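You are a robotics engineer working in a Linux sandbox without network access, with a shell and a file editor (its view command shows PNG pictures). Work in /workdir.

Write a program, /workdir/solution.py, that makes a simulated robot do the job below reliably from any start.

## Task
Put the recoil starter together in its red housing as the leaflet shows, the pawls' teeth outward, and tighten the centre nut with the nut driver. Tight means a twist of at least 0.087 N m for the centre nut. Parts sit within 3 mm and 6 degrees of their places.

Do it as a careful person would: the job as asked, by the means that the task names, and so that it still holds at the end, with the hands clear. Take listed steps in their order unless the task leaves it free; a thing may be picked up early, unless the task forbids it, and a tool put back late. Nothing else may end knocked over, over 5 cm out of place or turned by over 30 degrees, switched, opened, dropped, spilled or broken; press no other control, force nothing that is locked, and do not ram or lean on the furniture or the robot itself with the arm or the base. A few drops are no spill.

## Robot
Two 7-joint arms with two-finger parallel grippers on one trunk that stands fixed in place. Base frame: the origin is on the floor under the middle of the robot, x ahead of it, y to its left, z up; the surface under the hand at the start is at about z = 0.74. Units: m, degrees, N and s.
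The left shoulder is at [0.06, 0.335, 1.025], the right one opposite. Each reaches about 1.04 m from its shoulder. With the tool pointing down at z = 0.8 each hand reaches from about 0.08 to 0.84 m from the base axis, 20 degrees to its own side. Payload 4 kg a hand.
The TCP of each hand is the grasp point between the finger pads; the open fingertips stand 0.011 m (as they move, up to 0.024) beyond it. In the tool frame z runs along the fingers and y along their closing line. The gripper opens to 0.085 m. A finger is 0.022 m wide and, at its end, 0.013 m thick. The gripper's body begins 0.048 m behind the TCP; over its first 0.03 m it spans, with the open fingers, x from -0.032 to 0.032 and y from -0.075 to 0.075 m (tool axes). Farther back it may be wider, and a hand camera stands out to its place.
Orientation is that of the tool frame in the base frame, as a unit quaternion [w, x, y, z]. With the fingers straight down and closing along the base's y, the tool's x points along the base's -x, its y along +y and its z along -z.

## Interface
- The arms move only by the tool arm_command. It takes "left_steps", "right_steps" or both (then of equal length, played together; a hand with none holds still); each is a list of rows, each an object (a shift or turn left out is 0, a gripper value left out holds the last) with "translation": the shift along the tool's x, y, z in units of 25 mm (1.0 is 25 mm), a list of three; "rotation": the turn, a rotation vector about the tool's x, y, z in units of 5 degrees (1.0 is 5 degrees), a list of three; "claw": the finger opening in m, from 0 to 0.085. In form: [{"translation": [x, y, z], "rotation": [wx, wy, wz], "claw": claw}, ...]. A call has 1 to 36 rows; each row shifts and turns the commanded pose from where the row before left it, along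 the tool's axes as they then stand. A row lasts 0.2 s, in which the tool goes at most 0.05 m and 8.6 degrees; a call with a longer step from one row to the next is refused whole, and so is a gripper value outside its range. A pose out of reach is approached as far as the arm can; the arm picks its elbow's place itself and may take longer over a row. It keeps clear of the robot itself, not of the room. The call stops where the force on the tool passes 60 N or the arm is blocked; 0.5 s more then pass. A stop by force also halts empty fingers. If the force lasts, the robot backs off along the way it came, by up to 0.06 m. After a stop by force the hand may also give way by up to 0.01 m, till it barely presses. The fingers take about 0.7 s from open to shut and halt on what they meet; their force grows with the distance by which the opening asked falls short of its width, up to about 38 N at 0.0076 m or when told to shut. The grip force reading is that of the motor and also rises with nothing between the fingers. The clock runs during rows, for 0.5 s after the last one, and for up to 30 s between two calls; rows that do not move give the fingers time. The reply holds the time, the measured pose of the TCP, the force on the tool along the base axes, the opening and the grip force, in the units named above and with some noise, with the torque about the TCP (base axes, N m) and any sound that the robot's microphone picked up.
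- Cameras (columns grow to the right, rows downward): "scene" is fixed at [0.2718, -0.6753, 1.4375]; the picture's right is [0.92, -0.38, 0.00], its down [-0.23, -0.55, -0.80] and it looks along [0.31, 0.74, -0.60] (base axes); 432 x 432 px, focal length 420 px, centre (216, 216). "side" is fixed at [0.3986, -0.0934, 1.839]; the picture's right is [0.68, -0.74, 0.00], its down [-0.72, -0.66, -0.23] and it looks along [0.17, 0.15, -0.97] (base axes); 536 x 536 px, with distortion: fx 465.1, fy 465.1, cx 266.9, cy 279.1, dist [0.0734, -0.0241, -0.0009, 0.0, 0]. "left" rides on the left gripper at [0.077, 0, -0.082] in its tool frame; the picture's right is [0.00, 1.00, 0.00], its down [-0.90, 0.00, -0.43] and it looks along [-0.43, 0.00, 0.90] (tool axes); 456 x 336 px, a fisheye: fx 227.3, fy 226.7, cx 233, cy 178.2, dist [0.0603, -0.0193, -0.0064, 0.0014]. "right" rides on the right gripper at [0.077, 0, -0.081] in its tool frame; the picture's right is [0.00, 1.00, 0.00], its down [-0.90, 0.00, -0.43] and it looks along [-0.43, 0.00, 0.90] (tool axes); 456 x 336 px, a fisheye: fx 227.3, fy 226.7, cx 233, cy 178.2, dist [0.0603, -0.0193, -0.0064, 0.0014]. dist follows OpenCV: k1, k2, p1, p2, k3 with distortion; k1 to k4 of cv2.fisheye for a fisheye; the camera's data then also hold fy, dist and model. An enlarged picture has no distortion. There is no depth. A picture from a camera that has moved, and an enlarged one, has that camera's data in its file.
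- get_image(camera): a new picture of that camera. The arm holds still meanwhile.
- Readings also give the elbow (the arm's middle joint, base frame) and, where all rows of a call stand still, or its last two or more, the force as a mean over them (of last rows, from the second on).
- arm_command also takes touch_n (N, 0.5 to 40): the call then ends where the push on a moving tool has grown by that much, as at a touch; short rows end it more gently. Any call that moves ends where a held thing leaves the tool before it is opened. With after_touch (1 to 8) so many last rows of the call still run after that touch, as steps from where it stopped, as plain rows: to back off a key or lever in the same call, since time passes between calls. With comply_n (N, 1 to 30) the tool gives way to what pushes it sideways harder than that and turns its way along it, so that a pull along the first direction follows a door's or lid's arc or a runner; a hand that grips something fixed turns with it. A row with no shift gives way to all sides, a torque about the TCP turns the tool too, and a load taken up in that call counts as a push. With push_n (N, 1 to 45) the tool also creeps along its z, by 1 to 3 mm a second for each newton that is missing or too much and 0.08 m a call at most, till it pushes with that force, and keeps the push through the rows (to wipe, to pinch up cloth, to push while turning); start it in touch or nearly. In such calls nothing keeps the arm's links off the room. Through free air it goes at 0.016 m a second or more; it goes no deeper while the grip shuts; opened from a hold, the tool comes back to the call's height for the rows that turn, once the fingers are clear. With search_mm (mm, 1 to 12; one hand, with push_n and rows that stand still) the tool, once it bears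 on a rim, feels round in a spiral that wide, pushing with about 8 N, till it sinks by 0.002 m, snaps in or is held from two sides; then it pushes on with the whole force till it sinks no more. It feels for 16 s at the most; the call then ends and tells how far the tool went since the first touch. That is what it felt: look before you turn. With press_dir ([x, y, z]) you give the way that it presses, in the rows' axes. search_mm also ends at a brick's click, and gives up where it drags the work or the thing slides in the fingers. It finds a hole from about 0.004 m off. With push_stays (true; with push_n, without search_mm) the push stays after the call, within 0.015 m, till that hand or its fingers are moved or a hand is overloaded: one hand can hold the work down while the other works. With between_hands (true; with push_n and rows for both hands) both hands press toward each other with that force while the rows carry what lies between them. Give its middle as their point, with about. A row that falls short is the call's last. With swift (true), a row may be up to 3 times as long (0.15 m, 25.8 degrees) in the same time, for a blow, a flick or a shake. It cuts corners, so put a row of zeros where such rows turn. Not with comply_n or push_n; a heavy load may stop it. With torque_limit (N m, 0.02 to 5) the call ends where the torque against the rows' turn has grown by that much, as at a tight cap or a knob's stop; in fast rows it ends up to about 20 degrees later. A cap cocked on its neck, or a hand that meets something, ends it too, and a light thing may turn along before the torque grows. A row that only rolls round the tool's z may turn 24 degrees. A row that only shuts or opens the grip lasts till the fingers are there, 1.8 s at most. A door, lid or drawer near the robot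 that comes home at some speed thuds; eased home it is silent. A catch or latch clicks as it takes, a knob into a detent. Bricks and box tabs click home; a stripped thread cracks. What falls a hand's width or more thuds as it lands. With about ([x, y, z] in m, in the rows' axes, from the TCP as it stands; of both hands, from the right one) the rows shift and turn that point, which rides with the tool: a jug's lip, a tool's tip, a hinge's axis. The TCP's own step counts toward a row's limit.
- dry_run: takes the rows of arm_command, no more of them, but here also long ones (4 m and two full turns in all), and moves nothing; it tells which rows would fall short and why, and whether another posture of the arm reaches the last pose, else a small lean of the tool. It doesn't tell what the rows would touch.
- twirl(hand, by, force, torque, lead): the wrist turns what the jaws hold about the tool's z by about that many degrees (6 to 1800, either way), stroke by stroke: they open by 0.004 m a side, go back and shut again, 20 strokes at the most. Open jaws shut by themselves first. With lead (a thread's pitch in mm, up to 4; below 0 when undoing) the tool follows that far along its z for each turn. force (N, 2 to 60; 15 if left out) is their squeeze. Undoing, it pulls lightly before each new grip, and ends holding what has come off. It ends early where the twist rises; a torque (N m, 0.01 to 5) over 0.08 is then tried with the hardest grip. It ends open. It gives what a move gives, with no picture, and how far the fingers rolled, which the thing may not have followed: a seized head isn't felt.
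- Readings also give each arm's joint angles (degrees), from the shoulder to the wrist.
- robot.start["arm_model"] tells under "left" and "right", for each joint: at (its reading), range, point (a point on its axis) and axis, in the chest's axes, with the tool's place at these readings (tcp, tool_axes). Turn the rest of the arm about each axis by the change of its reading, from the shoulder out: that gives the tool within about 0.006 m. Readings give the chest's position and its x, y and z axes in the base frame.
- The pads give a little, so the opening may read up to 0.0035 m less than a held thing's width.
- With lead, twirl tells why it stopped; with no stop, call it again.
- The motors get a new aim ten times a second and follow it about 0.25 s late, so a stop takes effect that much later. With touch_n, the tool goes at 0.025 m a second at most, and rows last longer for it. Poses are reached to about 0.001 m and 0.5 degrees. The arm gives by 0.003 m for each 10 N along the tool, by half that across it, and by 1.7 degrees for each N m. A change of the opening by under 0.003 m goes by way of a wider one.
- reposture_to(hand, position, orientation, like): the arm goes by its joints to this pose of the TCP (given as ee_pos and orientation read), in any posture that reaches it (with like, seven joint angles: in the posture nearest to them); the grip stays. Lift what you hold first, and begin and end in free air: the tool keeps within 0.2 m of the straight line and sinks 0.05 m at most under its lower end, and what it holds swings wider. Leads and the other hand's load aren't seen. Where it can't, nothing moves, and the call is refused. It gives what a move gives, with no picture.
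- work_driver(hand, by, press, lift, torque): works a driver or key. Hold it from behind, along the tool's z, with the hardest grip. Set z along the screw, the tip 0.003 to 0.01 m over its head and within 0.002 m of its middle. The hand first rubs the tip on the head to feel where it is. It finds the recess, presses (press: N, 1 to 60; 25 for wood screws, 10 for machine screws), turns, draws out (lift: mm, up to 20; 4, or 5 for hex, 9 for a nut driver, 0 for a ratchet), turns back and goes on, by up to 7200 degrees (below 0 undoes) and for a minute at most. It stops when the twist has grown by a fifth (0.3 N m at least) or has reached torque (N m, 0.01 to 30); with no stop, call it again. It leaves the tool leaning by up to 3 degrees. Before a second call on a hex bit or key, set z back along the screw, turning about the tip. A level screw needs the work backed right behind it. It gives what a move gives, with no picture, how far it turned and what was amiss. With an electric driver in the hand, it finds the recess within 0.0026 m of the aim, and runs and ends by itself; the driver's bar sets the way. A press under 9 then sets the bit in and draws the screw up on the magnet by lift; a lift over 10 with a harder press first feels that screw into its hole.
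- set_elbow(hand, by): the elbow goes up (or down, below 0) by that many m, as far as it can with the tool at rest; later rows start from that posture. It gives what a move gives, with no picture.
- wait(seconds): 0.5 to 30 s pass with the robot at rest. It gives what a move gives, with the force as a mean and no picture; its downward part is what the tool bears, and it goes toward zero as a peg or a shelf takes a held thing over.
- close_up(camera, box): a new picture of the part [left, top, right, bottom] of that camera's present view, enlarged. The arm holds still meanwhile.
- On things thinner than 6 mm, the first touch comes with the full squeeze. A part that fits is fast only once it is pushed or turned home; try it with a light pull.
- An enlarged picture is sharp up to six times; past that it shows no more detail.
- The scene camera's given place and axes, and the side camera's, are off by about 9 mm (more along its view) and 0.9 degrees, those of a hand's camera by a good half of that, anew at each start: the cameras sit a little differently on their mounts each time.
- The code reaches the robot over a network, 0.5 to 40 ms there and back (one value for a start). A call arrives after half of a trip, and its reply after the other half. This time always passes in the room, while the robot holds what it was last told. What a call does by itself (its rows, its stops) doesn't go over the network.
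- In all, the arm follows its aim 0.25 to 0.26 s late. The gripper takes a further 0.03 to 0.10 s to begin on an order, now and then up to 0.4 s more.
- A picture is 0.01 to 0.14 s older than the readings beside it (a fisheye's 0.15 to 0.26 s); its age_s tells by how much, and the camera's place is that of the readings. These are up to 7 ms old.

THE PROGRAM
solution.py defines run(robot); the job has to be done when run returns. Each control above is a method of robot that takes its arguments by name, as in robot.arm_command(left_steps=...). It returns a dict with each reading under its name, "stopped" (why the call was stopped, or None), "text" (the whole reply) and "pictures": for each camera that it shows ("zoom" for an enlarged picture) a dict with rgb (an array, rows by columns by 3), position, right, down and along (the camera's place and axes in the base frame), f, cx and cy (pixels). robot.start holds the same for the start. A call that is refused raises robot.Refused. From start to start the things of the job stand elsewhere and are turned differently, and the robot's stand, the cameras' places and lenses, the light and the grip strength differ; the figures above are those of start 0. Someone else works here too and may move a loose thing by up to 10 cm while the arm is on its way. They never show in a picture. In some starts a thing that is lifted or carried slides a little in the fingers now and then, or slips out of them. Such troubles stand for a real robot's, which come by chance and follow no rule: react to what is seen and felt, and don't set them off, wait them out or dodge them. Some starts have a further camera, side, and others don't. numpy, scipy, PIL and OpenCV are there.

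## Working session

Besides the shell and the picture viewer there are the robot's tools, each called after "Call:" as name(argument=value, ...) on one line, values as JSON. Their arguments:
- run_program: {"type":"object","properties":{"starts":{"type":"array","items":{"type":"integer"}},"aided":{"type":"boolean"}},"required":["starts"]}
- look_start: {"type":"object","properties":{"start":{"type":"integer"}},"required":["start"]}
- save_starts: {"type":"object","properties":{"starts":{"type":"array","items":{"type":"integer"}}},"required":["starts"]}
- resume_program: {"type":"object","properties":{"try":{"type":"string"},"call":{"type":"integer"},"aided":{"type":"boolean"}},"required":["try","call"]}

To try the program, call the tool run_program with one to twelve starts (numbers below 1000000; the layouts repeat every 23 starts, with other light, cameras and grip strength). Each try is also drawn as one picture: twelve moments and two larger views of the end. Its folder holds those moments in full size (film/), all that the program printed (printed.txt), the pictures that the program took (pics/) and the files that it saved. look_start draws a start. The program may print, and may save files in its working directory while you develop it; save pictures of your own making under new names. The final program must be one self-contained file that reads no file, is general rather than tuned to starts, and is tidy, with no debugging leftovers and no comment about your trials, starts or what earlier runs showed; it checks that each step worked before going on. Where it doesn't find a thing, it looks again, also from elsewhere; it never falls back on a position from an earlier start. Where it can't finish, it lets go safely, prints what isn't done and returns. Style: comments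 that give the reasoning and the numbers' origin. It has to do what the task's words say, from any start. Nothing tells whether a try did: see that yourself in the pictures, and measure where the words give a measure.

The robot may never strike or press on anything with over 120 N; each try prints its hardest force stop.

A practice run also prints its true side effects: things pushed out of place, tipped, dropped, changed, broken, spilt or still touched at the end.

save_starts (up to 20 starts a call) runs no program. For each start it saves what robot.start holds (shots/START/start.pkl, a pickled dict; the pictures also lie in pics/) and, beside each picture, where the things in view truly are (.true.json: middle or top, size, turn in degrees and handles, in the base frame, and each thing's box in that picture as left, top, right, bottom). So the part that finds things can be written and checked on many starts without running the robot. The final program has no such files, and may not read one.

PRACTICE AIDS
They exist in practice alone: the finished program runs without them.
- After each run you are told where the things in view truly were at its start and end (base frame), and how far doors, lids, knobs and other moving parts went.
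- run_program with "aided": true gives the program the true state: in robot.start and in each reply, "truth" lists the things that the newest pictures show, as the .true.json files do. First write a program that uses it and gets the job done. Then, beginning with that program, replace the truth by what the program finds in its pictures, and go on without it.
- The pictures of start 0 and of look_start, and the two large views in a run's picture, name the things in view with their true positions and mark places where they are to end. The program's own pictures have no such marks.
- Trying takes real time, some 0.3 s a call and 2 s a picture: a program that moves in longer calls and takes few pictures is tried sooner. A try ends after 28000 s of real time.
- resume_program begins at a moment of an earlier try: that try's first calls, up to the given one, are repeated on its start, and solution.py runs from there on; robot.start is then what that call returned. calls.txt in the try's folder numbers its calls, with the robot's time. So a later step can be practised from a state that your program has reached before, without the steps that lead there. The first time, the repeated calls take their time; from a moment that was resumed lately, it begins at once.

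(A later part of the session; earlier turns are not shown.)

```bash
cd /workdir && sed -n 1,300p src/g_job.py
```

```text
# --------------------------------------------------------------------------------------- moving and finding

# The agreement that confirms a part. True ones gave from 0.52 (the nut on its side) to 0.96.
CONFIRMED = {NUT: 0.48, PAWL: 0.6, SPRING: 0.58}
CONFIRMED_OTHERWISE = 0.62


class Workshop:
    """Both hands at the bench: getting about, and finding and measuring things."""

    def __init__(self, robot):
        self.link = Link(robot)
        self.hands = [Hand(self.link, 'right'), Hand(self.link, 'left')]       # the one over the table comes first
        self.bench = None
        self.wide_views, self.tiles = [], []

    # ---- getting about

    def parking(self, hand):
        point = np.array([0.42, hand.sign * 0.5, 1.05])
        return frame(hand.orientation(point, 40), point)

    def at_height(self, hand, tool, height):
        """A pose raised or lowered till the lowest point of the hand and its load is at a height above the table."""
        points = box_corners(gripper_boxes(0.02))
        if hand.grip:
            points = np.vstack([points, hand.grip.load])
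        return shifted(tool, Z * (self.bench.table + height - apply(tool, points)[:, 2].min()))

    def raised(self, hand, tool):
        """A pose lifted, if need be, till the hand and its load clear everything on the table."""
        return max(tool, self.at_height(hand, tool, TRAVEL_HEIGHT), key=lambda T: T[2, 3]) if self.bench else tool

    def low_way(self, hand, tool):
        """Poses that carry a part to above a place, as low as is safe: from higher up it could bounce off the table."""
        load = hand.grip.load
        boxes = np.vstack([gripper_boxes(hand.grip.width), np.c_[load.min(0), load.max(0)].ravel()])
        skins = np.vstack([thing.skin() for thing in self.bench.things])

        def least_height(T):
            near = skins[np.linalg.norm((skins - T[:3, 3])[:, :2], axis=1) < 0.25]
            for height in np.arange(CARRY_HEIGHT, TRAVEL_HEIGHT, 0.01):
                if box_distance(apply(inv(self.at_height(hand, T, height)), near), boxes).min(initial=1) > ROW_SHIFT / 2:
                    return height
            return TRAVEL_HEIGHT

        poses = [hand.aim, *hand.path(hand.aim, tool)]
        heights = [least_height(T) for T in poses]
        # The arm cuts corners, so it climbs a row early and sinks a row late.
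        return [self.at_height(hand, T, max(heights[max(i - 1, 0):i + 2])) for i, T in enumerate(poses)]

    def park(self, hand):
        hand.move(self.raised(hand, hand.aim), self.parking(hand))

    def straighten(self, hand):
        """Brings an arm back into its usual posture. It starts high up, as the tool may sink by 5 cm on the way."""
        above = self.raised(hand, hand.aim)
        retreat = 0.025 * (Z - hand.outward(above[:3, 3]))
        hand.follow(hand.path(hand.aim, above) + [shifted(above, k * retreat) for k in (1, 2, 3)])
        hand.unwind(self.parking(hand))

    def travel(self, hand, tool, **options):
        """Up, across and down to a pose, once the other hand is out of the way."""
        if hand is not self.hands[0]:
            self.park(self.hands[0])
            self.hands.reverse()
        if hand.is_flipped and not hand.grip:
            log('flipped', hand.joints)
            self.straighten(hand)
        way = self.low_way(hand, tool) if hand.grip else [self.raised(hand, hand.aim), self.raised(hand, tool)]
        hand.move(*way, tool, **options)

    def hand_for(self, point):
        if flat_distance(self.hands[0].shoulder, point) < 0.66:
            return self.hands[0]
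        return min(self.hands, key=lambda hand: flat_distance(hand.shoulder, point))

    def go_and_look(self, hand, point, radius, distance, roll, **manner):
        tool = hand.viewpoint(point, distance, roll, **manner)
        if tool is None:
            raise Trouble('a place is out of the cameras\' reach')
        self.travel(hand, tool, opening=0.085, still=STILL_ROWS, within=25 * MM)
        return hand.look(point, radius)

    # ---- the housing and the cameras

    def find_housing(self):
        """Roughly the middle of the housing's floor: that of the largest red patch."""
        floor = 0.74 + SLOT_HEIGHT
        for x, y in ((0.55, 0.05), (0.55, -0.2), (0.55, 0.3), (0.7, 0.05)):
            point = np.array([x, y, floor])
            view = self.go_and_look(self.hand_for(point), point, None, 0.4, 40)
            red = cv2.morphologyEx(is_red(view.rgb).astype(np.uint8), cv2.MORPH_CLOSE, np.ones((5, 5), np.uint8))
            for blob in blobs(red)[:1]:
                middle = view.on_level(pixels(blob), floor + 10 * MM).mean(0)
                if blob.sum() / view.scale(middle) ** 2 > 0.008:        # of its 0.021 square metres
                    return middle - 10 * MM * Z
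        raise Trouble('the housing is not in sight')

    def calibrate(self):
        middle, sightings = self.find_housing(), []
        for hand in list(self.hands):
            seen = 0
            # Four good views, rolled and leaning differently, fix a camera's place to about 0.3 mm.
            for roll, lean, distance in ((20, 0, 0.26), (110, 25, 0.25), (200, 0, 0.25), (110, 0, 0.3),
                                         (60, 20, 0.26), (160, 20, 0.26), (20, 20, 0.3), (70, 0, 0.24)):
                view = self.go_and_look(hand, middle, 0.085, distance, roll, lean=lean, slant=20)
                slots = slot_pixels(view, middle)
                if slots:
                    sightings.append((hand, view, *slots))
                    middle, seen = slots[2], seen + 1
                if seen == 4:
                    break
            else:
                raise Trouble(f'the {hand.side} camera does not show the housing\'s slots')
        middle, slot_heading, miss = calibrate(sightings)
        if miss > 0.8:
            raise Trouble('the cameras do not agree on the housing')
        views = [view for _, view, *_ in sightings]
        poses = [level(middle - SLOT_HEIGHT * Z, slot_heading - 10 + 20 * k) for k in range(18)]
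        self.bench = Bench(max(poses, key=lambda T: agreement(HOUSING, T, views, tolerance=0.8 * MM)))

    # ---- the loose things

    def photograph(self, middle, lean):
        """Adds the views from one station: a wide one, and three enlarged tiles from front to back."""
        hand = next(hand for hand in self.hands if (hand.side == 'left') == (middle[1] > 0))
        roll = 90 - hand.sign * heading(hand.outward(middle))       # the picture's long side then lies along x
        view = self.go_and_look(hand, middle, None, 0.4, roll, slant=10, lean=lean)
        fingertip = apply(hand.pose, (11 * MM, 0.0425, tip_length(0.085)))
        view.rgb, view.radius = view.rgb[:int(view.project(fingertip)[1]) - 4], 0.3       # the fingers are cut off
        self.wide_views.append(view)
        for ahead in (-0.175, 0, 0.175):
            self.tiles.append(hand.look(middle + ahead * X, 0.105))
            self.tiles[-1].radius = 0.115

    def survey(self, lean):
        """Photographs the whole table anew, strip by strip."""
        self.wide_views, self.tiles = [], []
        for y in self.hands[0].sign * np.linspace(0.45, -0.45, 6):
            self.photograph(self.bench.on_post(0) + (0.04, y, 0), lean)

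    def close_pair(self, point, radius, roll, distance=0.24):
        hand = self.hand_for(point)
        return [self.go_and_look(hand, point, radius, distance, roll, aside=aside) for aside in (-14, 14)]

    def inspect(self, shape, guess, reach, lost):
        """Measures a part near a guess and enters it on the bench. None if it is not there."""
        needed = CONFIRMED.get(shape, CONFIRMED_OTHERWISE)
        for roll in (15, 110):
            views = self.close_pair(guess, shape.radius + reach, roll)
            score, thing = self.bench.identify(shape, views, guess, reach, lost)
            log('inspect', shape.name, round(score, 2), thing.centre, shape.rests.index(thing.rest), round(thing.tilt), seen(self, shape), keep_look(self, shape, views, guess, reach, lost))
            if score > needed:
                thing.measured = True
                self.bench.things.append(thing)
                return thing
            if score < 0.7 * needed:        # else glare or a wall may have spoilt this side's view
                break
        return None

    def inspect_driver(self, driver):
        """Measures the driver near where it is thought to lie and enters it on the bench. None if it is not there."""
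        guess, yaw, table = driver.centre, heading(driver.pose[:3, 2]), self.bench.table
        views = self.close_pair(guess, DRIVER.radius + 20 * MM, 15, distance=0.3)
        pose = refine(DRIVER, lying_driver(guess, yaw, table), views, 20 * MM, 16)
        score = agreement(DRIVER, pose, views)
        log('inspect driver', round(score, 2), DRIVER.centre(pose), heading(pose[:3, 2]), seen(self, DRIVER))
        if 0.15 < score < 0.6:      # one end may lie on something, which views from across it show best
            hand = self.hand_for(guess)
            roll = (hand.sign * (yaw - heading(hand.outward(guess))) - 15) % 180 + 15
            views = self.close_pair(guess, DRIVER.radius + 30 * MM, roll, distance=0.3)
            poses = [lying_driver(guess, yaw + a, table, pitch) for a in range(-12, 13, 3) for pitch in range(-40, 41, 5)]
            other_score, other = max(locate(DRIVER, poses, views, 30 * MM, 2.5 * MM, 5), key=lambda result: result[0])
            log('  leaning?', round(other_score, 2), DRIVER.centre(other), other[:3, 2], keep_look(self, DRIVER, views, guess, yaw, True))
            if other_score > score + 0.04:
                score, pose = other_score, other
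        if score < 0.45:
            return None
        driver.pose, driver.measured = pose, True
        self.bench.things.append(driver)
        return driver

    def pick_out(self, shape, former, lost):
        """Finds one more thing of a shape in the latest survey, and enters it on the bench."""
        bench, measured = self.bench, [old for old in former if old.shape is shape and old.measured]
        for thing in bench.sightings(shape, self.wide_views if shape.radius > 0.025 else self.tiles, 10, lost):
            if shape is DRIVER and lost:
                thing = self.inspect_driver(thing)
            elif shape in (HOLDER, DRIVER):     # too large for one close view, but plain enough in the tiles
                thing = bench.confirm(thing, self.tiles)
            elif same := [old for old in measured if flat_distance(old.centre, thing.centre) < 4 * MM]:
                thing = Thing(shape, same[0].pose)
                bench.things.append(thing)
            else:
                thing = self.inspect(shape, thing.centre, (20 if lost else 12) * MM, lost)
            if thing:
                return thing
        return None

    def take_stock(self, lost=None, leans=(0, 15)):
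        """Finds all that is not yet fitted. What is missing is sought again with the cameras leaning."""
        bench = self.bench
        former, bench.things = bench.things, [thing for thing in bench.things if thing is bench.housing or thing.seated]
        # The large things go first, as their edges and holes look like the small ones.
        missing = [HOLDER, REEL, PLATE, CASSETTE, DRIVER, BLUE_WASHER, STEEL_WASHER, PAWL, PAWL, SPRING, NUT]
        for thing in bench.things[1:]:
            missing.remove(thing.shape)
        for lean in leans:
            if missing:
                self.survey(lean)
                keep_survey(self)
                bench.add_leaflet(self.wide_views)
                missing = [shape for shape in missing
                           if not self.pick_out(shape, former, shape is lost or lean != leans[0])]
        log('stock', stock_report(self))
        return True

    def loose(self, shape):
        return [thing for thing in self.bench.things if thing.shape is shape and not thing.seated]

    def find(self, shape):
        """A loose thing of this shape, measured."""
        for leans in ((0, 15), (25, 8)):
            if not self.loose(shape):
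                self.take_stock(shape, leans)
        if not self.loose(shape):
            raise GiveUp(f'the {shape.name} is nowhere to be seen')
        return self.measure(self.loose(shape)[0])

    def measure(self, thing):
        """The thing, seen from close by. If it has gone, others may have been moved too, so all is surveyed anew."""
        if thing.measured:
            return thing
        self.bench.things.remove(thing)
        shape = thing.shape
        found = self.inspect_driver(thing) if shape is DRIVER else self.inspect(shape, thing.centre, 25 * MM, True)
        if not found:
            self.take_stock(shape)
            raise Trouble(f'the {shape.name} was not where it was thought to be')
        return found


# ------------------------------------------------------------------------------------------------ assembly

# The leaflet's order, with the height of each part's underside above the table (mm).
STACK = [(CASSETTE, 16), (BLUE_WASHER, 28), (REEL, 33), (PAWL, 57), (PAWL, 57), (SPRING, 63), (PLATE, 75),
         (STEEL_WASHER, 87)]
# Where a part is tried next if it catches. The closest fit, the pawl's, leaves 0.9 mm to each side.
FEELING = np.vstack([np.zeros((2, 2)), regular(0.9, 4), regular(1.8, 8)]) * MM
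THREAD, NUT_DEPTH = 1 * MM, 7 * MM      # the pitch of M6, and how far down the stud the nut meets the washer
FINGER_TIGHT = 0.04                     # N m, under half of the final twist: the tightening is left to the driver
REEL_PLAY = 1.0                         # degrees that the hand turns before the reel follows
SQUEEZE = 11 * MM       # asking for this much less than a part's width gives the full grip, with 3 mm to spare


class Assembly(Workshop):
    """Picking, moving and fitting the parts."""

    def seated(self, shape):
        return [thing for thing in self.bench.things if thing.shape is shape and thing.seated]

    def seats(self, shape, height):
        """The poses in which a part may end."""
        if shape is PAWL:
            reel = self.seated(REEL)[0]
            pockets = [reel.pose @ level((0, 0, 0), yaw) @ level((POCKET_X * MM, 0, REEL.height - POCKET_DEPTH * MM))
                       for yaw in (0, 180)]
            return [T for T in pockets if all(flat_distance(T[:3, 3], pawl.centre) > 0.02 for pawl in self.seated(PAWL))]
        # The reel's block lies along the board; it is set a little ahead, as the nut will drag it round.
        yaws = (92, 272) if shape is REEL else range(0, 360, 10)
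        return [self.bench.housing.pose @ level(Z * height * MM, yaw) for yaw in yaws]

    # ---- one part in one hand

    def descend(self, hand, point, heights, shape):
        """Lowers the open fingers round a part in steps, each of which corrects the backlash of the one before."""
        closing = hand.aim[:3, 1]
        up = (Z - closing[2] * closing) / (1 - closing[2] ** 2)      # along the pads' faces, if the hand leans
        hand.nudge(point + heights[0] * up - hand.pose[:3, 3], shift=20 * MM)
        for height in (*heights[1:], 0, 0, 0):
            step = point + height * up - hand.pose[:3, 3]
            if height == 0 and step[2] > -0.6 * MM and np.linalg.norm(step) < 1.2 * MM:
                return
            if hand.nudge(step, touch=4):
                if hand.pose[2, 3] - point[2] > 2 * MM:
                    raise Trouble(f'a finger met something beside the {shape.name}')
                hand.nudge(0.5 * MM * Z)
                return

    def pick(self, grip):
        hand, thing, shape = grip.hand, grip.thing, grip.thing.shape
        opening = grip.width + 2 * grip.play
        # From 45 mm up the camera still sees past the fingers, and shows whether the thing has been moved.
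        self.travel(hand, shifted(grip.tool, 45 * MM * Z), opening=opening, still=STILL_ROWS)
        view = hand.look(thing.centre, shape.radius + 6 * MM)
        blockers = [(Fingers(opening), hand.pose), *self.bench.blockers(thing.centre, thing)]
        pose = fit(shape, thing.pose, [view], [MM, MM, *LYING[2:5], 2], MM, blockers)
        score = agreement(shape, pose, [view], blockers)
        log('hover', shape.name, round(score, 2), (shape.centre(pose) - thing.centre) * 1000)
```

```bash
cd /workdir && sed -n 300,583p src/g_job.py
```

```text
        log('hover', shape.name, round(score, 2), (shape.centre(pose) - thing.centre) * 1000)
        thing.measured = False
        if score < 0.6 * CONFIRMED.get(shape, CONFIRMED_OTHERWISE):
            raise Trouble(f'the {shape.name} is no longer where it was')
        target = grip.tool[:3, 3] + shape.centre(pose) - thing.centre
        thing.pose = pose
        self.bench.mishaps.append(grip.tool)        # till it is seen to hold
        self.descend(hand, target, [np.ptp(thing.skin()[:, 2]) + 8 * MM, 5 * MM], shape)
        if grip.skims:
            hand.nudge(-3 * MM * Z, touch=2, shift=MM)
        # The pads centre and square the thing; along their faces it stays where it lay.
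        error = (target - hand.pose[:3, 3]) @ hand.pose[:3, :3]
        grip.hold = shifted(grip.hold, error * (1, 0, 1))
        hand.set_opening(grip.width - SQUEEZE)
        log('grip', shape.name, error * 1000, round((hand.opening - grip.width) * 1000, 1))
        if not grip.holds() or hand.opening > grip.width + 2 * MM:
            hand.set_opening(opening)
            raise Trouble(f'the fingers did not close on the {shape.name} as planned')
        hand.grip = grip
        self.bench.things.remove(thing)
        self.bench.mishaps.pop()

    def bring(self, grip, height):
        """Holds the part some height over its goal, after a look at how it now sits in the fingers."""
        hand, shape = grip.hand, grip.thing.shape
        above = shifted(grip.goal, height * Z)
        self.travel(hand, above @ inv(grip.hold), still=STILL_ROWS)
        expected = hand.pose @ grip.hold
        view = hand.look(shape.centre(expected), shape.radius + 8 * MM)
        blockers = [(Fingers(grip.width), hand.pose)]
        # A part may slide along the pads or swing about the closing line, but hardly moves otherwise.
        axes, slack = hand.pose[:3, :3], [0.7 * MM, 0.3 * MM, 1.5 * MM, 1, 5, 2]
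        starts = [shifted(turned(expected, turn(axes[:, 1], a), shape.centre(expected)), -slide * MM * Z)
                  for slide in (0, 2.5, -2.5, 5, 7.5) for a in (0, 12, -12)]
        score, pose = best_fit(shape, starts, [view], 0.65, slack, 1.5 * MM, blockers, axes)
        change = inv(hand.pose) @ pose
        log('inhand', shape.name, round(score, 2), (shape.centre(change) - shape.centre(grip.hold)) * 1000,
            rotvec(change[:3, :3] @ grip.hold[:3, :3].T), shape.centre(pose), seen(self, shape))
        if score < 0.3:
            raise Trouble(f'the {shape.name} has shifted in the fingers')
        grip.hold = change
        hand.move(above @ inv(grip.hold))

    def height_left(self, grip):
        """How far the held part still is above its goal."""
        return (grip.hand.pose @ grip.hold)[2, 3] - grip.goal[2, 3]

    def lower(self, grip, height, touch, aside=(0, 0)):
        """Takes the held part to some height over its goal. Tells whether it touched on the way."""
        hand = grip.hand
        return hand.nudge(grip.goal[:3, 3] + (*aside, height) - (hand.pose @ grip.hold)[:3, 3], touch)

    def let_go(self, hand):
        """Opens the fingers a little and draws the hand straight up. The part is entered where it was left."""
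        grip, hand.grip = hand.grip, None
        grip.thing.pose = hand.pose @ grip.hold
        self.bench.things.append(grip.thing)
        hand.set_opening(grip.width + 2 * RELEASE_PLAY)
        hand.move(self.raised(hand, shifted(hand.aim, 20 * MM * Z)))

    def set_down(self, grip):
        if not self.lower(grip, grip.drop, touch=3):
            self.lower(grip, grip.drop - MM, touch=3)
        grip.hand.nudge(0.5 * MM * Z)
        self.let_go(grip.hand)

    def relocate(self, thing, flip):
        """Sets a part down on a free spot, turned onto its next side or not. Tells whether it could."""
        grip = plan_move(self.bench, self.hands, thing, flip)
        if grip is None:
            return False
        log('relocate', thing.shape.name, flip, grip.hand.side, grip.goal[:3, 3])
        self.pick(grip)
        self.bring(grip, 15 * MM)
        self.set_down(grip)
        return True

    def drag(self, thing):
        """Slides a hemmed-in part clear under the shut fingertips, which grip it better than the floor does."""
        plan = plan_drag(self.bench, self.hands, thing)
        if plan is None:
            raise Trouble(f'the fingers find no room round the {thing.shape.name}')
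        hand, tool, shift = plan
        log('drag', thing.shape.name, hand.side, shift * 1e3, (tool[:3, 3] - thing.centre) * 1e3, hand.roll(tool))
        self.travel(hand, shifted(tool, 40 * MM * Z), opening=0, still=STILL_ROWS)
        thing.measured = False
        self.descend(hand, tool[:3, 3], [15 * MM, 4 * MM], thing.shape)
        start = hand.pose
        hand.follow([shifted(start, s * shift) for s in (0, 0, 0, 0, *np.linspace(0, 1, 14))], push_n=3)
        log('  dragged', (hand.pose[:3, 3] - tool[:3, 3]) * 1e3, hand.force)
        thing.pose = shifted(thing.pose, 0.7 * shift)       # it may have lagged behind
        hand.nudge(10 * MM * Z)

    def insert(self, grip):
        """Lowers the held part over the stud and the post, or into its pocket. Where it catches, it feels round."""
        shape, seat = grip.thing.shape, grip.goal[2, 3]
        if shape is PAWL:
            mouths = [POCKET_DEPTH * MM]
        else:
            mouths = [self.bench.on_post(top)[2] - seat for top in (STUD_TOP, POST_TOP)]
        self.bring(grip, mouths[0] + 8 * MM)
        # Each step corrects the backlash that the one before has shown.
        heights = [mouth + above * MM for mouth in mouths for above in (4, 1.5) if mouth + above * MM > grip.drop]
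        threaded = min(mouth for mouth in mouths if mouth >= 0) - 3 * MM       # from here on it can slide home alone
        for i, aside in enumerate(FEELING):
            for height in [*heights, grip.drop]:
                if self.lower(grip, height, 6, aside):
                    break
            left = self.height_left(grip)
            log('insert', shape.name, aside * 1e3, round(left * 1000, 1), round(grip.drop * 1000, 1), grip.hand.force,
                (grip.hand.pose @ grip.hold)[:2, 3] * 1000 - grip.goal[:2, 3] * 1000)
            if left < grip.drop + 2.5 * MM or i >= 2 and left < threaded:
                return
            heights = [left + 2.5 * MM, left + 1.5 * MM] + [height for height in heights if height < left - 3 * MM]
        raise Trouble(f'the {shape.name} does not go in')

    def check_seat(self, thing, goal):
        """Looks at a part in its seat from two sides."""
        shape = thing.shape
        views = self.close_pair(shape.centre(goal), shape.radius + 8 * MM, 15)
        blockers = [(other.shape, other.pose) for other in self.bench.near(goal[:3, 3], 0.02, thing)]
        pose = fit(shape, goal, views, [1.5 * MM, 1.5 * MM, 3 * MM, 3, 3, 5], 2 * MM, blockers)
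        score = agreement(shape, pose, views, blockers)
        miss, tilt = pose[:3, 3] - goal[:3, 3], angle(pose[:3, 2], Z)
        log('seat', shape.name, round(score, 2), miss * 1000, round(tilt, 1), round(heading(pose[:3, 0]) - heading(goal[:3, 0]), 1), [round(standout(shape, pose, v), 2) for v in views], seen(self, shape))
        if shape is BLUE_WASHER and max(standout(shape, pose, view) for view in views) < 0.08:
            return False        # the cassette's rings look just like its edges, so its colour has to show too
        if score > 0.55 and np.abs(miss).max() < 2.5 * MM and tilt < 5:     # an empty seat gives 0.45 at most
            thing.seated, thing.pose = True, level([*pose[:2, 3], goal[2, 3]], heading(pose[:3, 0]))
        return thing.seated

    # ---- the nut

    def twirl(self, hand, turns, **options):
        """Turns the nut down with the fingers. Returns the turns made, and whether the twist ended them."""
        reply = self.link.call('twirl', hand=hand.side, by=360 * turns, force=10, lead=THREAD / MM, **options)
        log('twirl', round(turns, 2), tail(reply), (hand.pose[:3, 3] - self.bench.on_post(STUD_TOP)) * 1e3)
        hand.aim = hand.pose
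        if reply['stopped'] and 'twist' not in reply['stopped']:
            raise Trouble(f'the fingers lost the nut: {reply["stopped"]}')
        return reply.get('fingers rolled', 0) / 360, bool(reply['stopped'])

    def look_at_nut(self, nut):
        """Measures how the nut is turned, and (to about 0.7 mm) how far down the stud it is."""
        top = self.bench.on_post(STUD_TOP)
        views = self.close_pair(top - 2 * MM * Z, 14 * MM, 15)
        starts = [level(top - depth * MM * Z, yaw) for depth in (8, 6.5, 5, 3.5, 2) for yaw in range(0, 60, 15)]
        score, pose = best_fit(NUT, starts, views, 1, [0.5 * MM, 0.5 * MM, MM, 0.03, 0.03, 10])
        log('nut', round(score, 2), (pose[:3, 3] - top) * 1e3, heading(pose[:3, 0]), seen(self, NUT))
        nut.seated = score > 0.45
        if not nut.seated:
            raise Trouble('the nut is not on the stud')
        nut.pose = level([*top[:2], pose[2, 3]], heading(pose[:3, 0]))
        return top[2] - pose[2, 3]

    def start_nut(self, grip):
        """Starts the held nut on the stud's thread. The fingers keep hold till a light pull shows that it has caught."""
        hand = grip.hand
        for aside in FEELING[1:7]:
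            self.lower(grip, -4 * MM, 2, aside)
            hand.follow([hand.pose @ frame(turn(Z, a)) for a in range(0, 121, 15)], push_n=3)
            log('nut start', self.height_left(grip) * 1e3, hand.force, hand.joints[6])
            height = self.height_left(grip)
            # Of the pull, 3 N only take off the push. A loose nut rises by most of the way.
            caught = hand.nudge(5 * MM * Z, touch=7, shift=MM) or self.height_left(grip) < height + MM
            log('  pull', caught, self.height_left(grip) * 1e3, hand.force)
            if caught:
                break
            hand.move(turned(hand.aim, turn(Z, 120), grip.goal[:3, 3]))
        else:
            raise Trouble('the nut does not catch the thread')
        hand.follow([hand.pose] * 3, push_n=1)
        self.twirl(hand, 1.7)
        self.let_go(hand)
        hand.ease_wrist()
        grip.thing.seated = True

    def run_nut_down(self):
        """Takes the started nut by its flats and turns it on. Tells whether it is then finger-tight."""
        if not self.seated(NUT):
            return self.advance(NUT, STUD_TOP)
        nut = self.seated(NUT)[0]
        turns = (NUT_DEPTH - self.look_at_nut(nut)) / THREAD + 1.6      # the stack gives by nearly a turn
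        hand = self.hand_for(nut.centre)
        point = nut.pose[:3, 3] + (tip_length(0.01) + 0.3 * MM) * Z
        tools = [frame(nut.pose[:3, :3] @ turn(Z, 60 * k) @ DOWN, point) for k in range(6)]
        self.travel(hand, shifted(min(tools, key=lambda T: abs(hand.roll(T) - 170)), 12 * MM * Z), opening=0.02)
        self.descend(hand, point, [5 * MM, 2 * MM], NUT)
        snug = False
        while turns > 0.1 and not snug:
            made, stopped = self.twirl(hand, min(turns, 2), torque=FINGER_TIGHT)
            turns, snug = turns - max(made, 0.2), stopped and made < 0.1        # a stop counts once it repeats
            point = point - made * THREAD * Z
            if hand.pose[2, 3] > point[2] + 0.8 * MM:       # the fingers tend to creep up the nut
                hand.nudge(point - hand.pose[:3, 3], touch=2)
        hand.nudge(20 * MM * Z, shift=ROW_SHIFT)
        hand.ease_wrist()
        return self.look_at_nut(nut) > NUT_DEPTH - 0.7 * MM and snug

    # ---- the reel

    def true_up_reel(self, offset, tolerance):
        """Tells whether the reel stands at an offset from its place. If not, it is turned there by its block."""
        reel = self.seated(REEL)[0]
        views = self.close_pair(reel.centre, 0.075, 15)
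        blockers = [(other.shape, other.pose) for other in self.bench.near(reel.centre, 0, reel)]
        reel.pose = refine(REEL, reel.pose, views, 3 * MM, 14, blockers)
        error = wrap(heading(reel.pose[:3, 0]) - heading(self.bench.housing.pose[:3, 1]) - offset, 180)
        log('reel', round(agreement(REEL, reel.pose, views, blockers), 2), round(error + offset, 1), seen(self, REEL))
        if abs(error) < tolerance:
            return True
        # The pads take the last 11 mm of the block, which leaves them 3 mm clear of the guide plate.
        hand, width = self.hand_for(reel.centre), REEL.pinches[0].width
        tools = [reel.pose @ level(Z * (18 * MM + tip_length(width)), yaw) @ frame(DOWN, X * side * 39.5 * MM)
                 for yaw in (0, 180) for side in (1, -1)]
        tool = min(filter(hand.reaches, tools), key=lambda T: abs(hand.roll(T) - 100))
        self.travel(hand, shifted(tool, 30 * MM * Z), opening=width + 10 * MM)
        self.descend(hand, tool[:3, 3], [15 * MM, 4 * MM], REEL)
        hand.set_opening(width - 4 * MM)
        arc = np.linspace(0, -error - math.copysign(REEL_PLAY, error), 2 + int(abs(error) / 2))[1:]
        hand.move(*(turned(hand.aim, turn(Z, a), self.bench.on_post(0)) for a in arc), touch=12)
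        hand.set_opening(width + 10 * MM)
        return False

    # ---- the order of work

    def in_the_way(self, part):
        """Loose things that lie in the housing or on a part."""
        return [thing for thing in self.bench.things if thing.shape.pinches and not thing.seated and thing is not part
                and (flat_distance(thing.centre, self.bench.on_post(0)) < 0.08
                     or self.bench.support(thing.centre, thing)[1] is part)]

    def advance(self, shape, height):
        """Takes the next step toward fitting a part: clears the way, stands it upright, or fits it."""
        part = self.find(shape)
        for thing in self.in_the_way(part)[:1] or ([part] if part.rest.onto is not None or part.tilt > LEANING else []):
            thing = self.measure(thing)
            if not (thing.rest.onto is not None and self.relocate(thing, True) or self.relocate(thing, False)):
                self.drag(thing)
            return
        grip = plan_fitting(self.bench, self.hands, part, self.seats(shape, height))
        if grip is None:
            if not self.relocate(part, False):
                self.drag(part)
            return
        self.pick(grip)
        self.insert(grip)
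        if shape is NUT:
            self.start_nut(grip)
        else:
            self.let_go(grip.hand)
            if not self.check_seat(part, grip.goal):
                raise Trouble(f'the {shape.name} is not in its seat')

    def fit_part(self, shape, height, count):
        """Works toward having count parts of a shape in their seats, and tells whether they are."""
        if len(self.seated(shape)) < count:
            self.advance(shape, height)
        return len(self.seated(shape)) >= count

    def put_aside(self, grip):
        """Gets rid of a held part after a failure, on the nearest free spot."""
        hand, shape = grip.hand, grip.thing.shape
        hand.move(self.raised(hand, shifted(hand.aim, 5 * MM * Z)))
        grip.drop = 0
        if not choose_spot(self.bench, [hand], grip, self.bench.free_spots(grip.thing), 0, np.arange(0, 20, 2) * MM):
            raise GiveUp(f'there is no place to put the {shape.name} down')
        self.travel(hand, shifted(grip.goal, 20 * MM * Z) @ inv(grip.hold))
        self.set_down(grip)

    def note_loss(self, grip):
        """Enters a part that has left the fingers under the place where it did, unless it fell into its seat."""
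        hand, thing = grip.hand, grip.thing
        hand.grip, pose = None, hand.pose @ grip.hold
        hand.move(self.raised(hand, shifted(hand.aim, 5 * MM * Z)))
        centre = thing.shape.centre(pose)
        thing.pose = thing.shape.resting(pose[:3, :3], centre, self.bench.support(centre)[0])
        self.bench.things.append(thing)
        if grip.fitting and flat_distance(pose[:3, 3], grip.goal[:3, 3]) < 15 * MM:
            if thing.shape is NUT:
                thing.seated = True         # the next look at the stud settles it
            else:
                self.check_seat(thing, grip.goal)
```

```bash
cd /workdir && cat src/d_hand.py
```

```text
# ------------------------------------------------------------------------------------------------- hands

WRIST_TO_TCP = 0.31
UPPER_ARM, FOREARM = 0.421, 0.314
ARM_REACH = 0.727       # shoulder to wrist, leaving the elbow bent by some 17 degrees
# A hand's roll counts from where its camera faces the shoulder and grows as the camera swings inward.
# The last joint ends near 0 and 350, so all work keeps to this range and never crosses its ends.
ROLL_RANGE = (10, 325)
POSTURE = [0, 20, -30, 85, 10, 80, 140]      # joint angles with the elbow up and the wrist unwound
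ROW_SHIFT, ROW_TURN = 0.04, 8.0
STILL_ROWS = 3          # a picture matches the readings only once the arm has stood for this long


class Link:
    """The robot and its latest readings."""

    def __init__(self, robot):
        self.robot, self.readings = robot, robot.start

    def call(self, control, **arguments):
        try:
            reply = getattr(self.robot, control)(**arguments)
        except self.robot.Refused as refusal:
            raise Trouble(f'{control} was refused: {refusal}') from None
        if 'left_ee_pos' in reply:
            self.readings = reply
        return reply


def camera_axes(picture):
    u, _, v = np.linalg.svd(np.array([picture['right'], picture['down'], picture['along']], float).T)
    return u @ v


def rows_between(poses):
    steps = [inv(a) @ b for a, b in zip(poses, poses[1:])]
    return [{'translation': (step[:3, 3] / 0.025).tolist(), 'rotation': (rotvec(step[:3, :3]) / 5).tolist()}
            for step in steps]


class Hand:
    def __init__(self, link, side):
        start = link.readings
        self.link, self.side, self.sign = link, side, 1 if side == 'left' else -1
        self.shoulder = np.array(start['chest position']) + start['arm_model'][side]['point'][1]
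        self.aim = self.pose                    # the commanded pose, from which the rows count
        self.grip = None                        # how it holds a part, while it does
        self.astray = False                     # whether the arm has run into a joint's end or the like
        self.lens = start['pictures'][side]
        axes = camera_axes(self.lens)
        self.camera_turn = self.aim[:3, :3].T @ axes
        # The camera's true pose, relative to the TCP and the reported camera axes. Calibration corrects it.
        self.mount = frame(p=axes.T @ (self.lens['position'] - self.aim[:3, 3]))

    @property
    def pose(self):
        w, x, y, z = self.link.readings[self.side + '_orientation']
        return frame(Rotation.from_quat([x, y, z, w]).as_matrix(), self.link.readings[self.side + '_ee_pos'])

    @property
    def opening(self):
        return self.link.readings[self.side + '_grip_width']

    @property
    def joints(self):
        return self.link.readings[self.side + '_joint angles']

    @property
    def is_flipped(self):
        """Whether the shoulder has swung over backward, as it can when the wrist passes close to it."""
        return self.joints[1] < 0 and abs(self.joints[0]) > 90

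    # ---- what the arm can do

    def outward(self, point):
        return unit((point - self.shoulder) * (1, 1, 0))

    def arm(self, T):
        """The line from the shoulder to the wrist."""
        return T[:3, 3] - WRIST_TO_TCP * T[:3, 2] - self.shoulder

    def bearing(self, T):
        return heading(self.arm(T))

    def roll(self, T):
        upright = swing(T[:3, 2], -Z) @ T[:3, :3]
        return (self.sign * (heading(-upright[:, 0]) - self.bearing(T)) + 15) % 360 - 15

    def orientation(self, point, roll, lean=0.0):
        """The tool's axes for working at a point, with the fingers leaning away from the shoulder."""
        out = self.outward(point)
        return turn(np.cross(out, Z), lean) @ turn(Z, heading(out) + self.sign * roll) @ DOWN

    def reaches(self, T):
        arm = self.arm(T)
        length = np.linalg.norm(arm)
        if not 0.3 < length < ARM_REACH or not ROLL_RANGE[0] <= self.roll(T) <= ROLL_RANGE[1]:
            return False
        dip = math.acos((FOREARM ** 2 + length ** 2 - UPPER_ARM ** 2) / (2 * FOREARM * length))
        forearm = turn(np.cross(Z, arm), 0.6 * math.degrees(dip)) @ arm      # the elbow is up and somewhat out
        return angle(forearm, T[:3, 2]) < 108       # the wrist bends by 117 degrees at most

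    # ---- moving

    def path(self, start, end, shift=ROW_SHIFT, turn_by=ROW_TURN):
        """Poses from start to end that roll the way round which the last joint allows."""
        yaws = [self.bearing(T) + self.sign * self.roll(T) for T in (start, end)]
        leans = [frame(swing(-Z, T[:3, 2]), T[:3, 3]) for T in (start, end)]
        turning = abs(yaws[1] - yaws[0]) + np.linalg.norm(rotvec(leans[0][:3, :3].T @ leans[1][:3, :3]))
        n = max(1, math.ceil(np.linalg.norm(end[:3, 3] - start[:3, 3]) / shift), math.ceil(turning / turn_by))
        return [blend(*leans, s) @ frame(turn(Z, yaws[0] + s * (yaws[1] - yaws[0])) @ DOWN)
                for s in np.arange(1, n + 1) / n]

    def rows(self, waypoints, shift=ROW_SHIFT, turn_by=ROW_TURN):
        poses = [self.aim]
        for waypoint in waypoints:
            if np.abs(waypoint - poses[-1]).max() > 1e-6 or waypoint is waypoints[-1]:
                poses += self.path(poses[-1], waypoint, shift, turn_by)
        return rows_between(poses)

    def command(self, rows, **options):
        return self.link.call('arm_command', **{self.side + '_steps': rows}, **options)

    def follow(self, poses, **options):
        """Steps from pose to pose while in touch with the work. Returns why it stopped early, or None."""
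        stopped = self.command(rows_between([self.pose, *poses]), **options)['stopped']
        self.aim = self.pose
        return stopped

    def move(self, *waypoints, opening=None, still=0, shift=ROW_SHIFT, touch=None, within=8 * MM):
        """Goes through the waypoints. With touch (N) it tells whether a touch ended the move early."""
        rows = self.rows(waypoints, shift) + [{} for _ in range(still)]
        if opening is not None:
            rows[0]['claw'] = float(np.clip(opening, 0, 0.085))
        for i in range(0, len(rows), 36):
            stopped = self.command(rows[i:i + 36], **({'touch_n': touch} if touch else {}))['stopped']
            if stopped:
                self.aim = self.pose
                if touch and 'as much as was asked' in stopped:
                    return True
                raise Trouble(f'the {self.side} hand {stopped}')
        miss = inv(waypoints[-1]) @ self.pose
        if np.linalg.norm(miss[:3, 3]) > within or np.linalg.norm(rotvec(miss[:3, :3])) > 5:
            log('short', self.link.readings['text'][:600], self.link.readings[self.side + '_joint angles'], waypoints[-1].round(3).tolist())
            self.aim, self.astray = self.pose, True
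            raise Trouble(f'the {self.side} hand fell short')
        # The readings scatter by 0.5 mm round the commanded pose; a part of the difference is real drift.
        self.aim = blend(waypoints[-1], self.pose, 0.3)
        return False

    def nudge(self, by, touch=None, shift=4 * MM):
        """A short straight move. Counted from the measured pose, it takes out the joints' backlash."""
        return self.move(shifted(self.aim, by), touch=touch, shift=shift)

    def unwind(self, T):
        """Goes to a pose in free air by the joints, and so into the usual posture."""
        x, y, z, w = Rotation.from_matrix(T[:3, :3]).as_quat().tolist()
        self.link.call('reposture_to', hand=self.side, position=T[:3, 3].tolist(), orientation=[w, x, y, z], like=POSTURE)
        self.aim, self.astray = self.pose, False

    def ease_wrist(self):
        """Rolls the last joint a third of the way back to the middle of its range."""
        roll = -self.sign * self.joints[6] / 3      # the arms are mirror images
        self.follow([self.pose @ frame(turn(Z, roll * k / 4)) for k in range(1, 5)])

    def set_opening(self, opening):
        self.command([{'claw': float(np.clip(opening, 0, 0.085))}])

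    # ---- looking

    def camera(self, T):
        return frame(T[:3, :3] @ self.camera_turn, T[:3, 3]) @ self.mount

    def viewpoint(self, point, distance, roll, aside=0.0, slant=18.0, lean=0):
        """A pose that shows a point slant degrees off the tool's axis, where the fingers don't cover it."""
        eye = self.camera(np.eye(4))[:3, 3]
        sight = unit(np.array([-math.tan(math.radians(slant)), math.tan(math.radians(aside)), 1]))
        for leaning, rolled in itertools.product(range(lean, 50, 3), (roll, roll + 10, roll + 20)):
            R = self.orientation(point, rolled, leaning)
            T = frame(R, point - R @ (eye + distance * sight))
            if self.reaches(T):
                return T
        return None

    def look(self, point, radius=None):
        """A picture from the hand's camera: all of it, or enlarged to some radius round a point."""
        if radius is None:
            picture = self.link.call('get_image', camera=self.side)['pictures'][self.side]
        else:
            wide = View(self.lens, self.camera(self.pose))
            size = np.array(wide.rgb.shape[1::-1])
            half = wide.focal[0] * math.atan(radius / np.linalg.norm(point - wide.eye))
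            half = float(np.clip(half, size[0] / 12, size[1] / 2))      # sharp up to six times
            middle = np.clip(wide.project(point), half, size - half)
            box = [round(v) for v in (*(middle - half), *(middle + half))]
            picture = self.link.call('close_up', camera=self.side, box=box)['pictures']['zoom']
        reported = frame(camera_axes(picture), self.pose[:3, 3])
        view = View(picture, reported @ self.mount)
        view.reported, view.target, view.radius = reported, point, radius
        return view


def slot_pixels(view, middle):
    """Where a view shows the middles of the housing's slots, their angles round the post, and its foot."""
    image, places = view.plan(middle, 0.1, 0.4 * MM)
    r, g, _ = channels(image)
    around = cv2.morphologyEx(r - g, cv2.MORPH_CLOSE, np.ones((23, 23), np.uint8))
    centres = []
    for blob in blobs((r - g < 0.5 * around) & (around > 12)):
        width, length = np.sqrt(12 * np.abs(np.linalg.eigvalsh(np.cov(places[blob][:, :2].T))))
        if 3.5 * MM < width < 7 * MM and 25 * MM < length < 31 * MM:        # a whole slot is 5 x 28 mm
            centres.append(places[blob].mean(0))
    if len(centres) < 9:
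        return None
    centres = np.array(centres)
    circle = least_squares(lambda c: np.linalg.norm(centres[:, :2] - c[:2], axis=1) - c[2],
                           [*middle[:2], SLOT_RADIUS], loss='soft_l1', f_scale=MM, x_scale=MM)
    centres = centres[np.abs(circle.fun) < 1.5 * MM]
    if len(centres) < 9 or abs(circle.x[2] - SLOT_RADIUS) > 6 * MM:
        return None
    spokes = centres[:, :2] - circle.x[:2]
    return view.project(centres), np.arctan2(spokes[:, 1], spokes[:, 0]), np.r_[circle.x[:2], middle[2]]


def calibrate(sightings):
    """Fits the hands' camera mounts and the slot circle to (hand, view, pixels, angles, foot) sightings.

    Returns the circle's middle, the heading of one slot, and the typical miss in pixels."""
    hands = list(dict.fromkeys(hand for hand, *_ in sightings))
    phase = np.angle(np.exp(18j * np.concatenate([s[3] for s in sightings])).mean()) / 18
    pitch = math.radians(20)

    def mount(hand, x):
        change = x[4 + 6 * hands.index(hand):][:6]
        return hand.mount @ frame(Rotation.from_rotvec(change[3:]).as_matrix(), change[:3])

    def misses(x):
        result = []
        for hand, view, uv, angles, _ in sightings:
            a = np.round((angles - phase) / pitch) * pitch + x[3]
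            view.pose = view.reported @ mount(hand, x)
            view.eye = view.pose[:3, 3]
            result.append(view.project(x[:3] + SLOT_RADIUS * np.c_[np.cos(a), np.sin(a), 0 * a]) - uv)
        return np.concatenate(result).ravel()

    start = np.r_[np.mean([s[4] for s in sightings], axis=0), phase, np.zeros(6 * len(hands))]
    best = least_squares(misses, start, loss='soft_l1', f_scale=0.3, x_scale=MM).x
    miss = np.median(np.abs(misses(best)))
    for hand in hands:
        hand.mount = mount(hand, best)
    return best[:3], math.degrees(best[3]), miss
```

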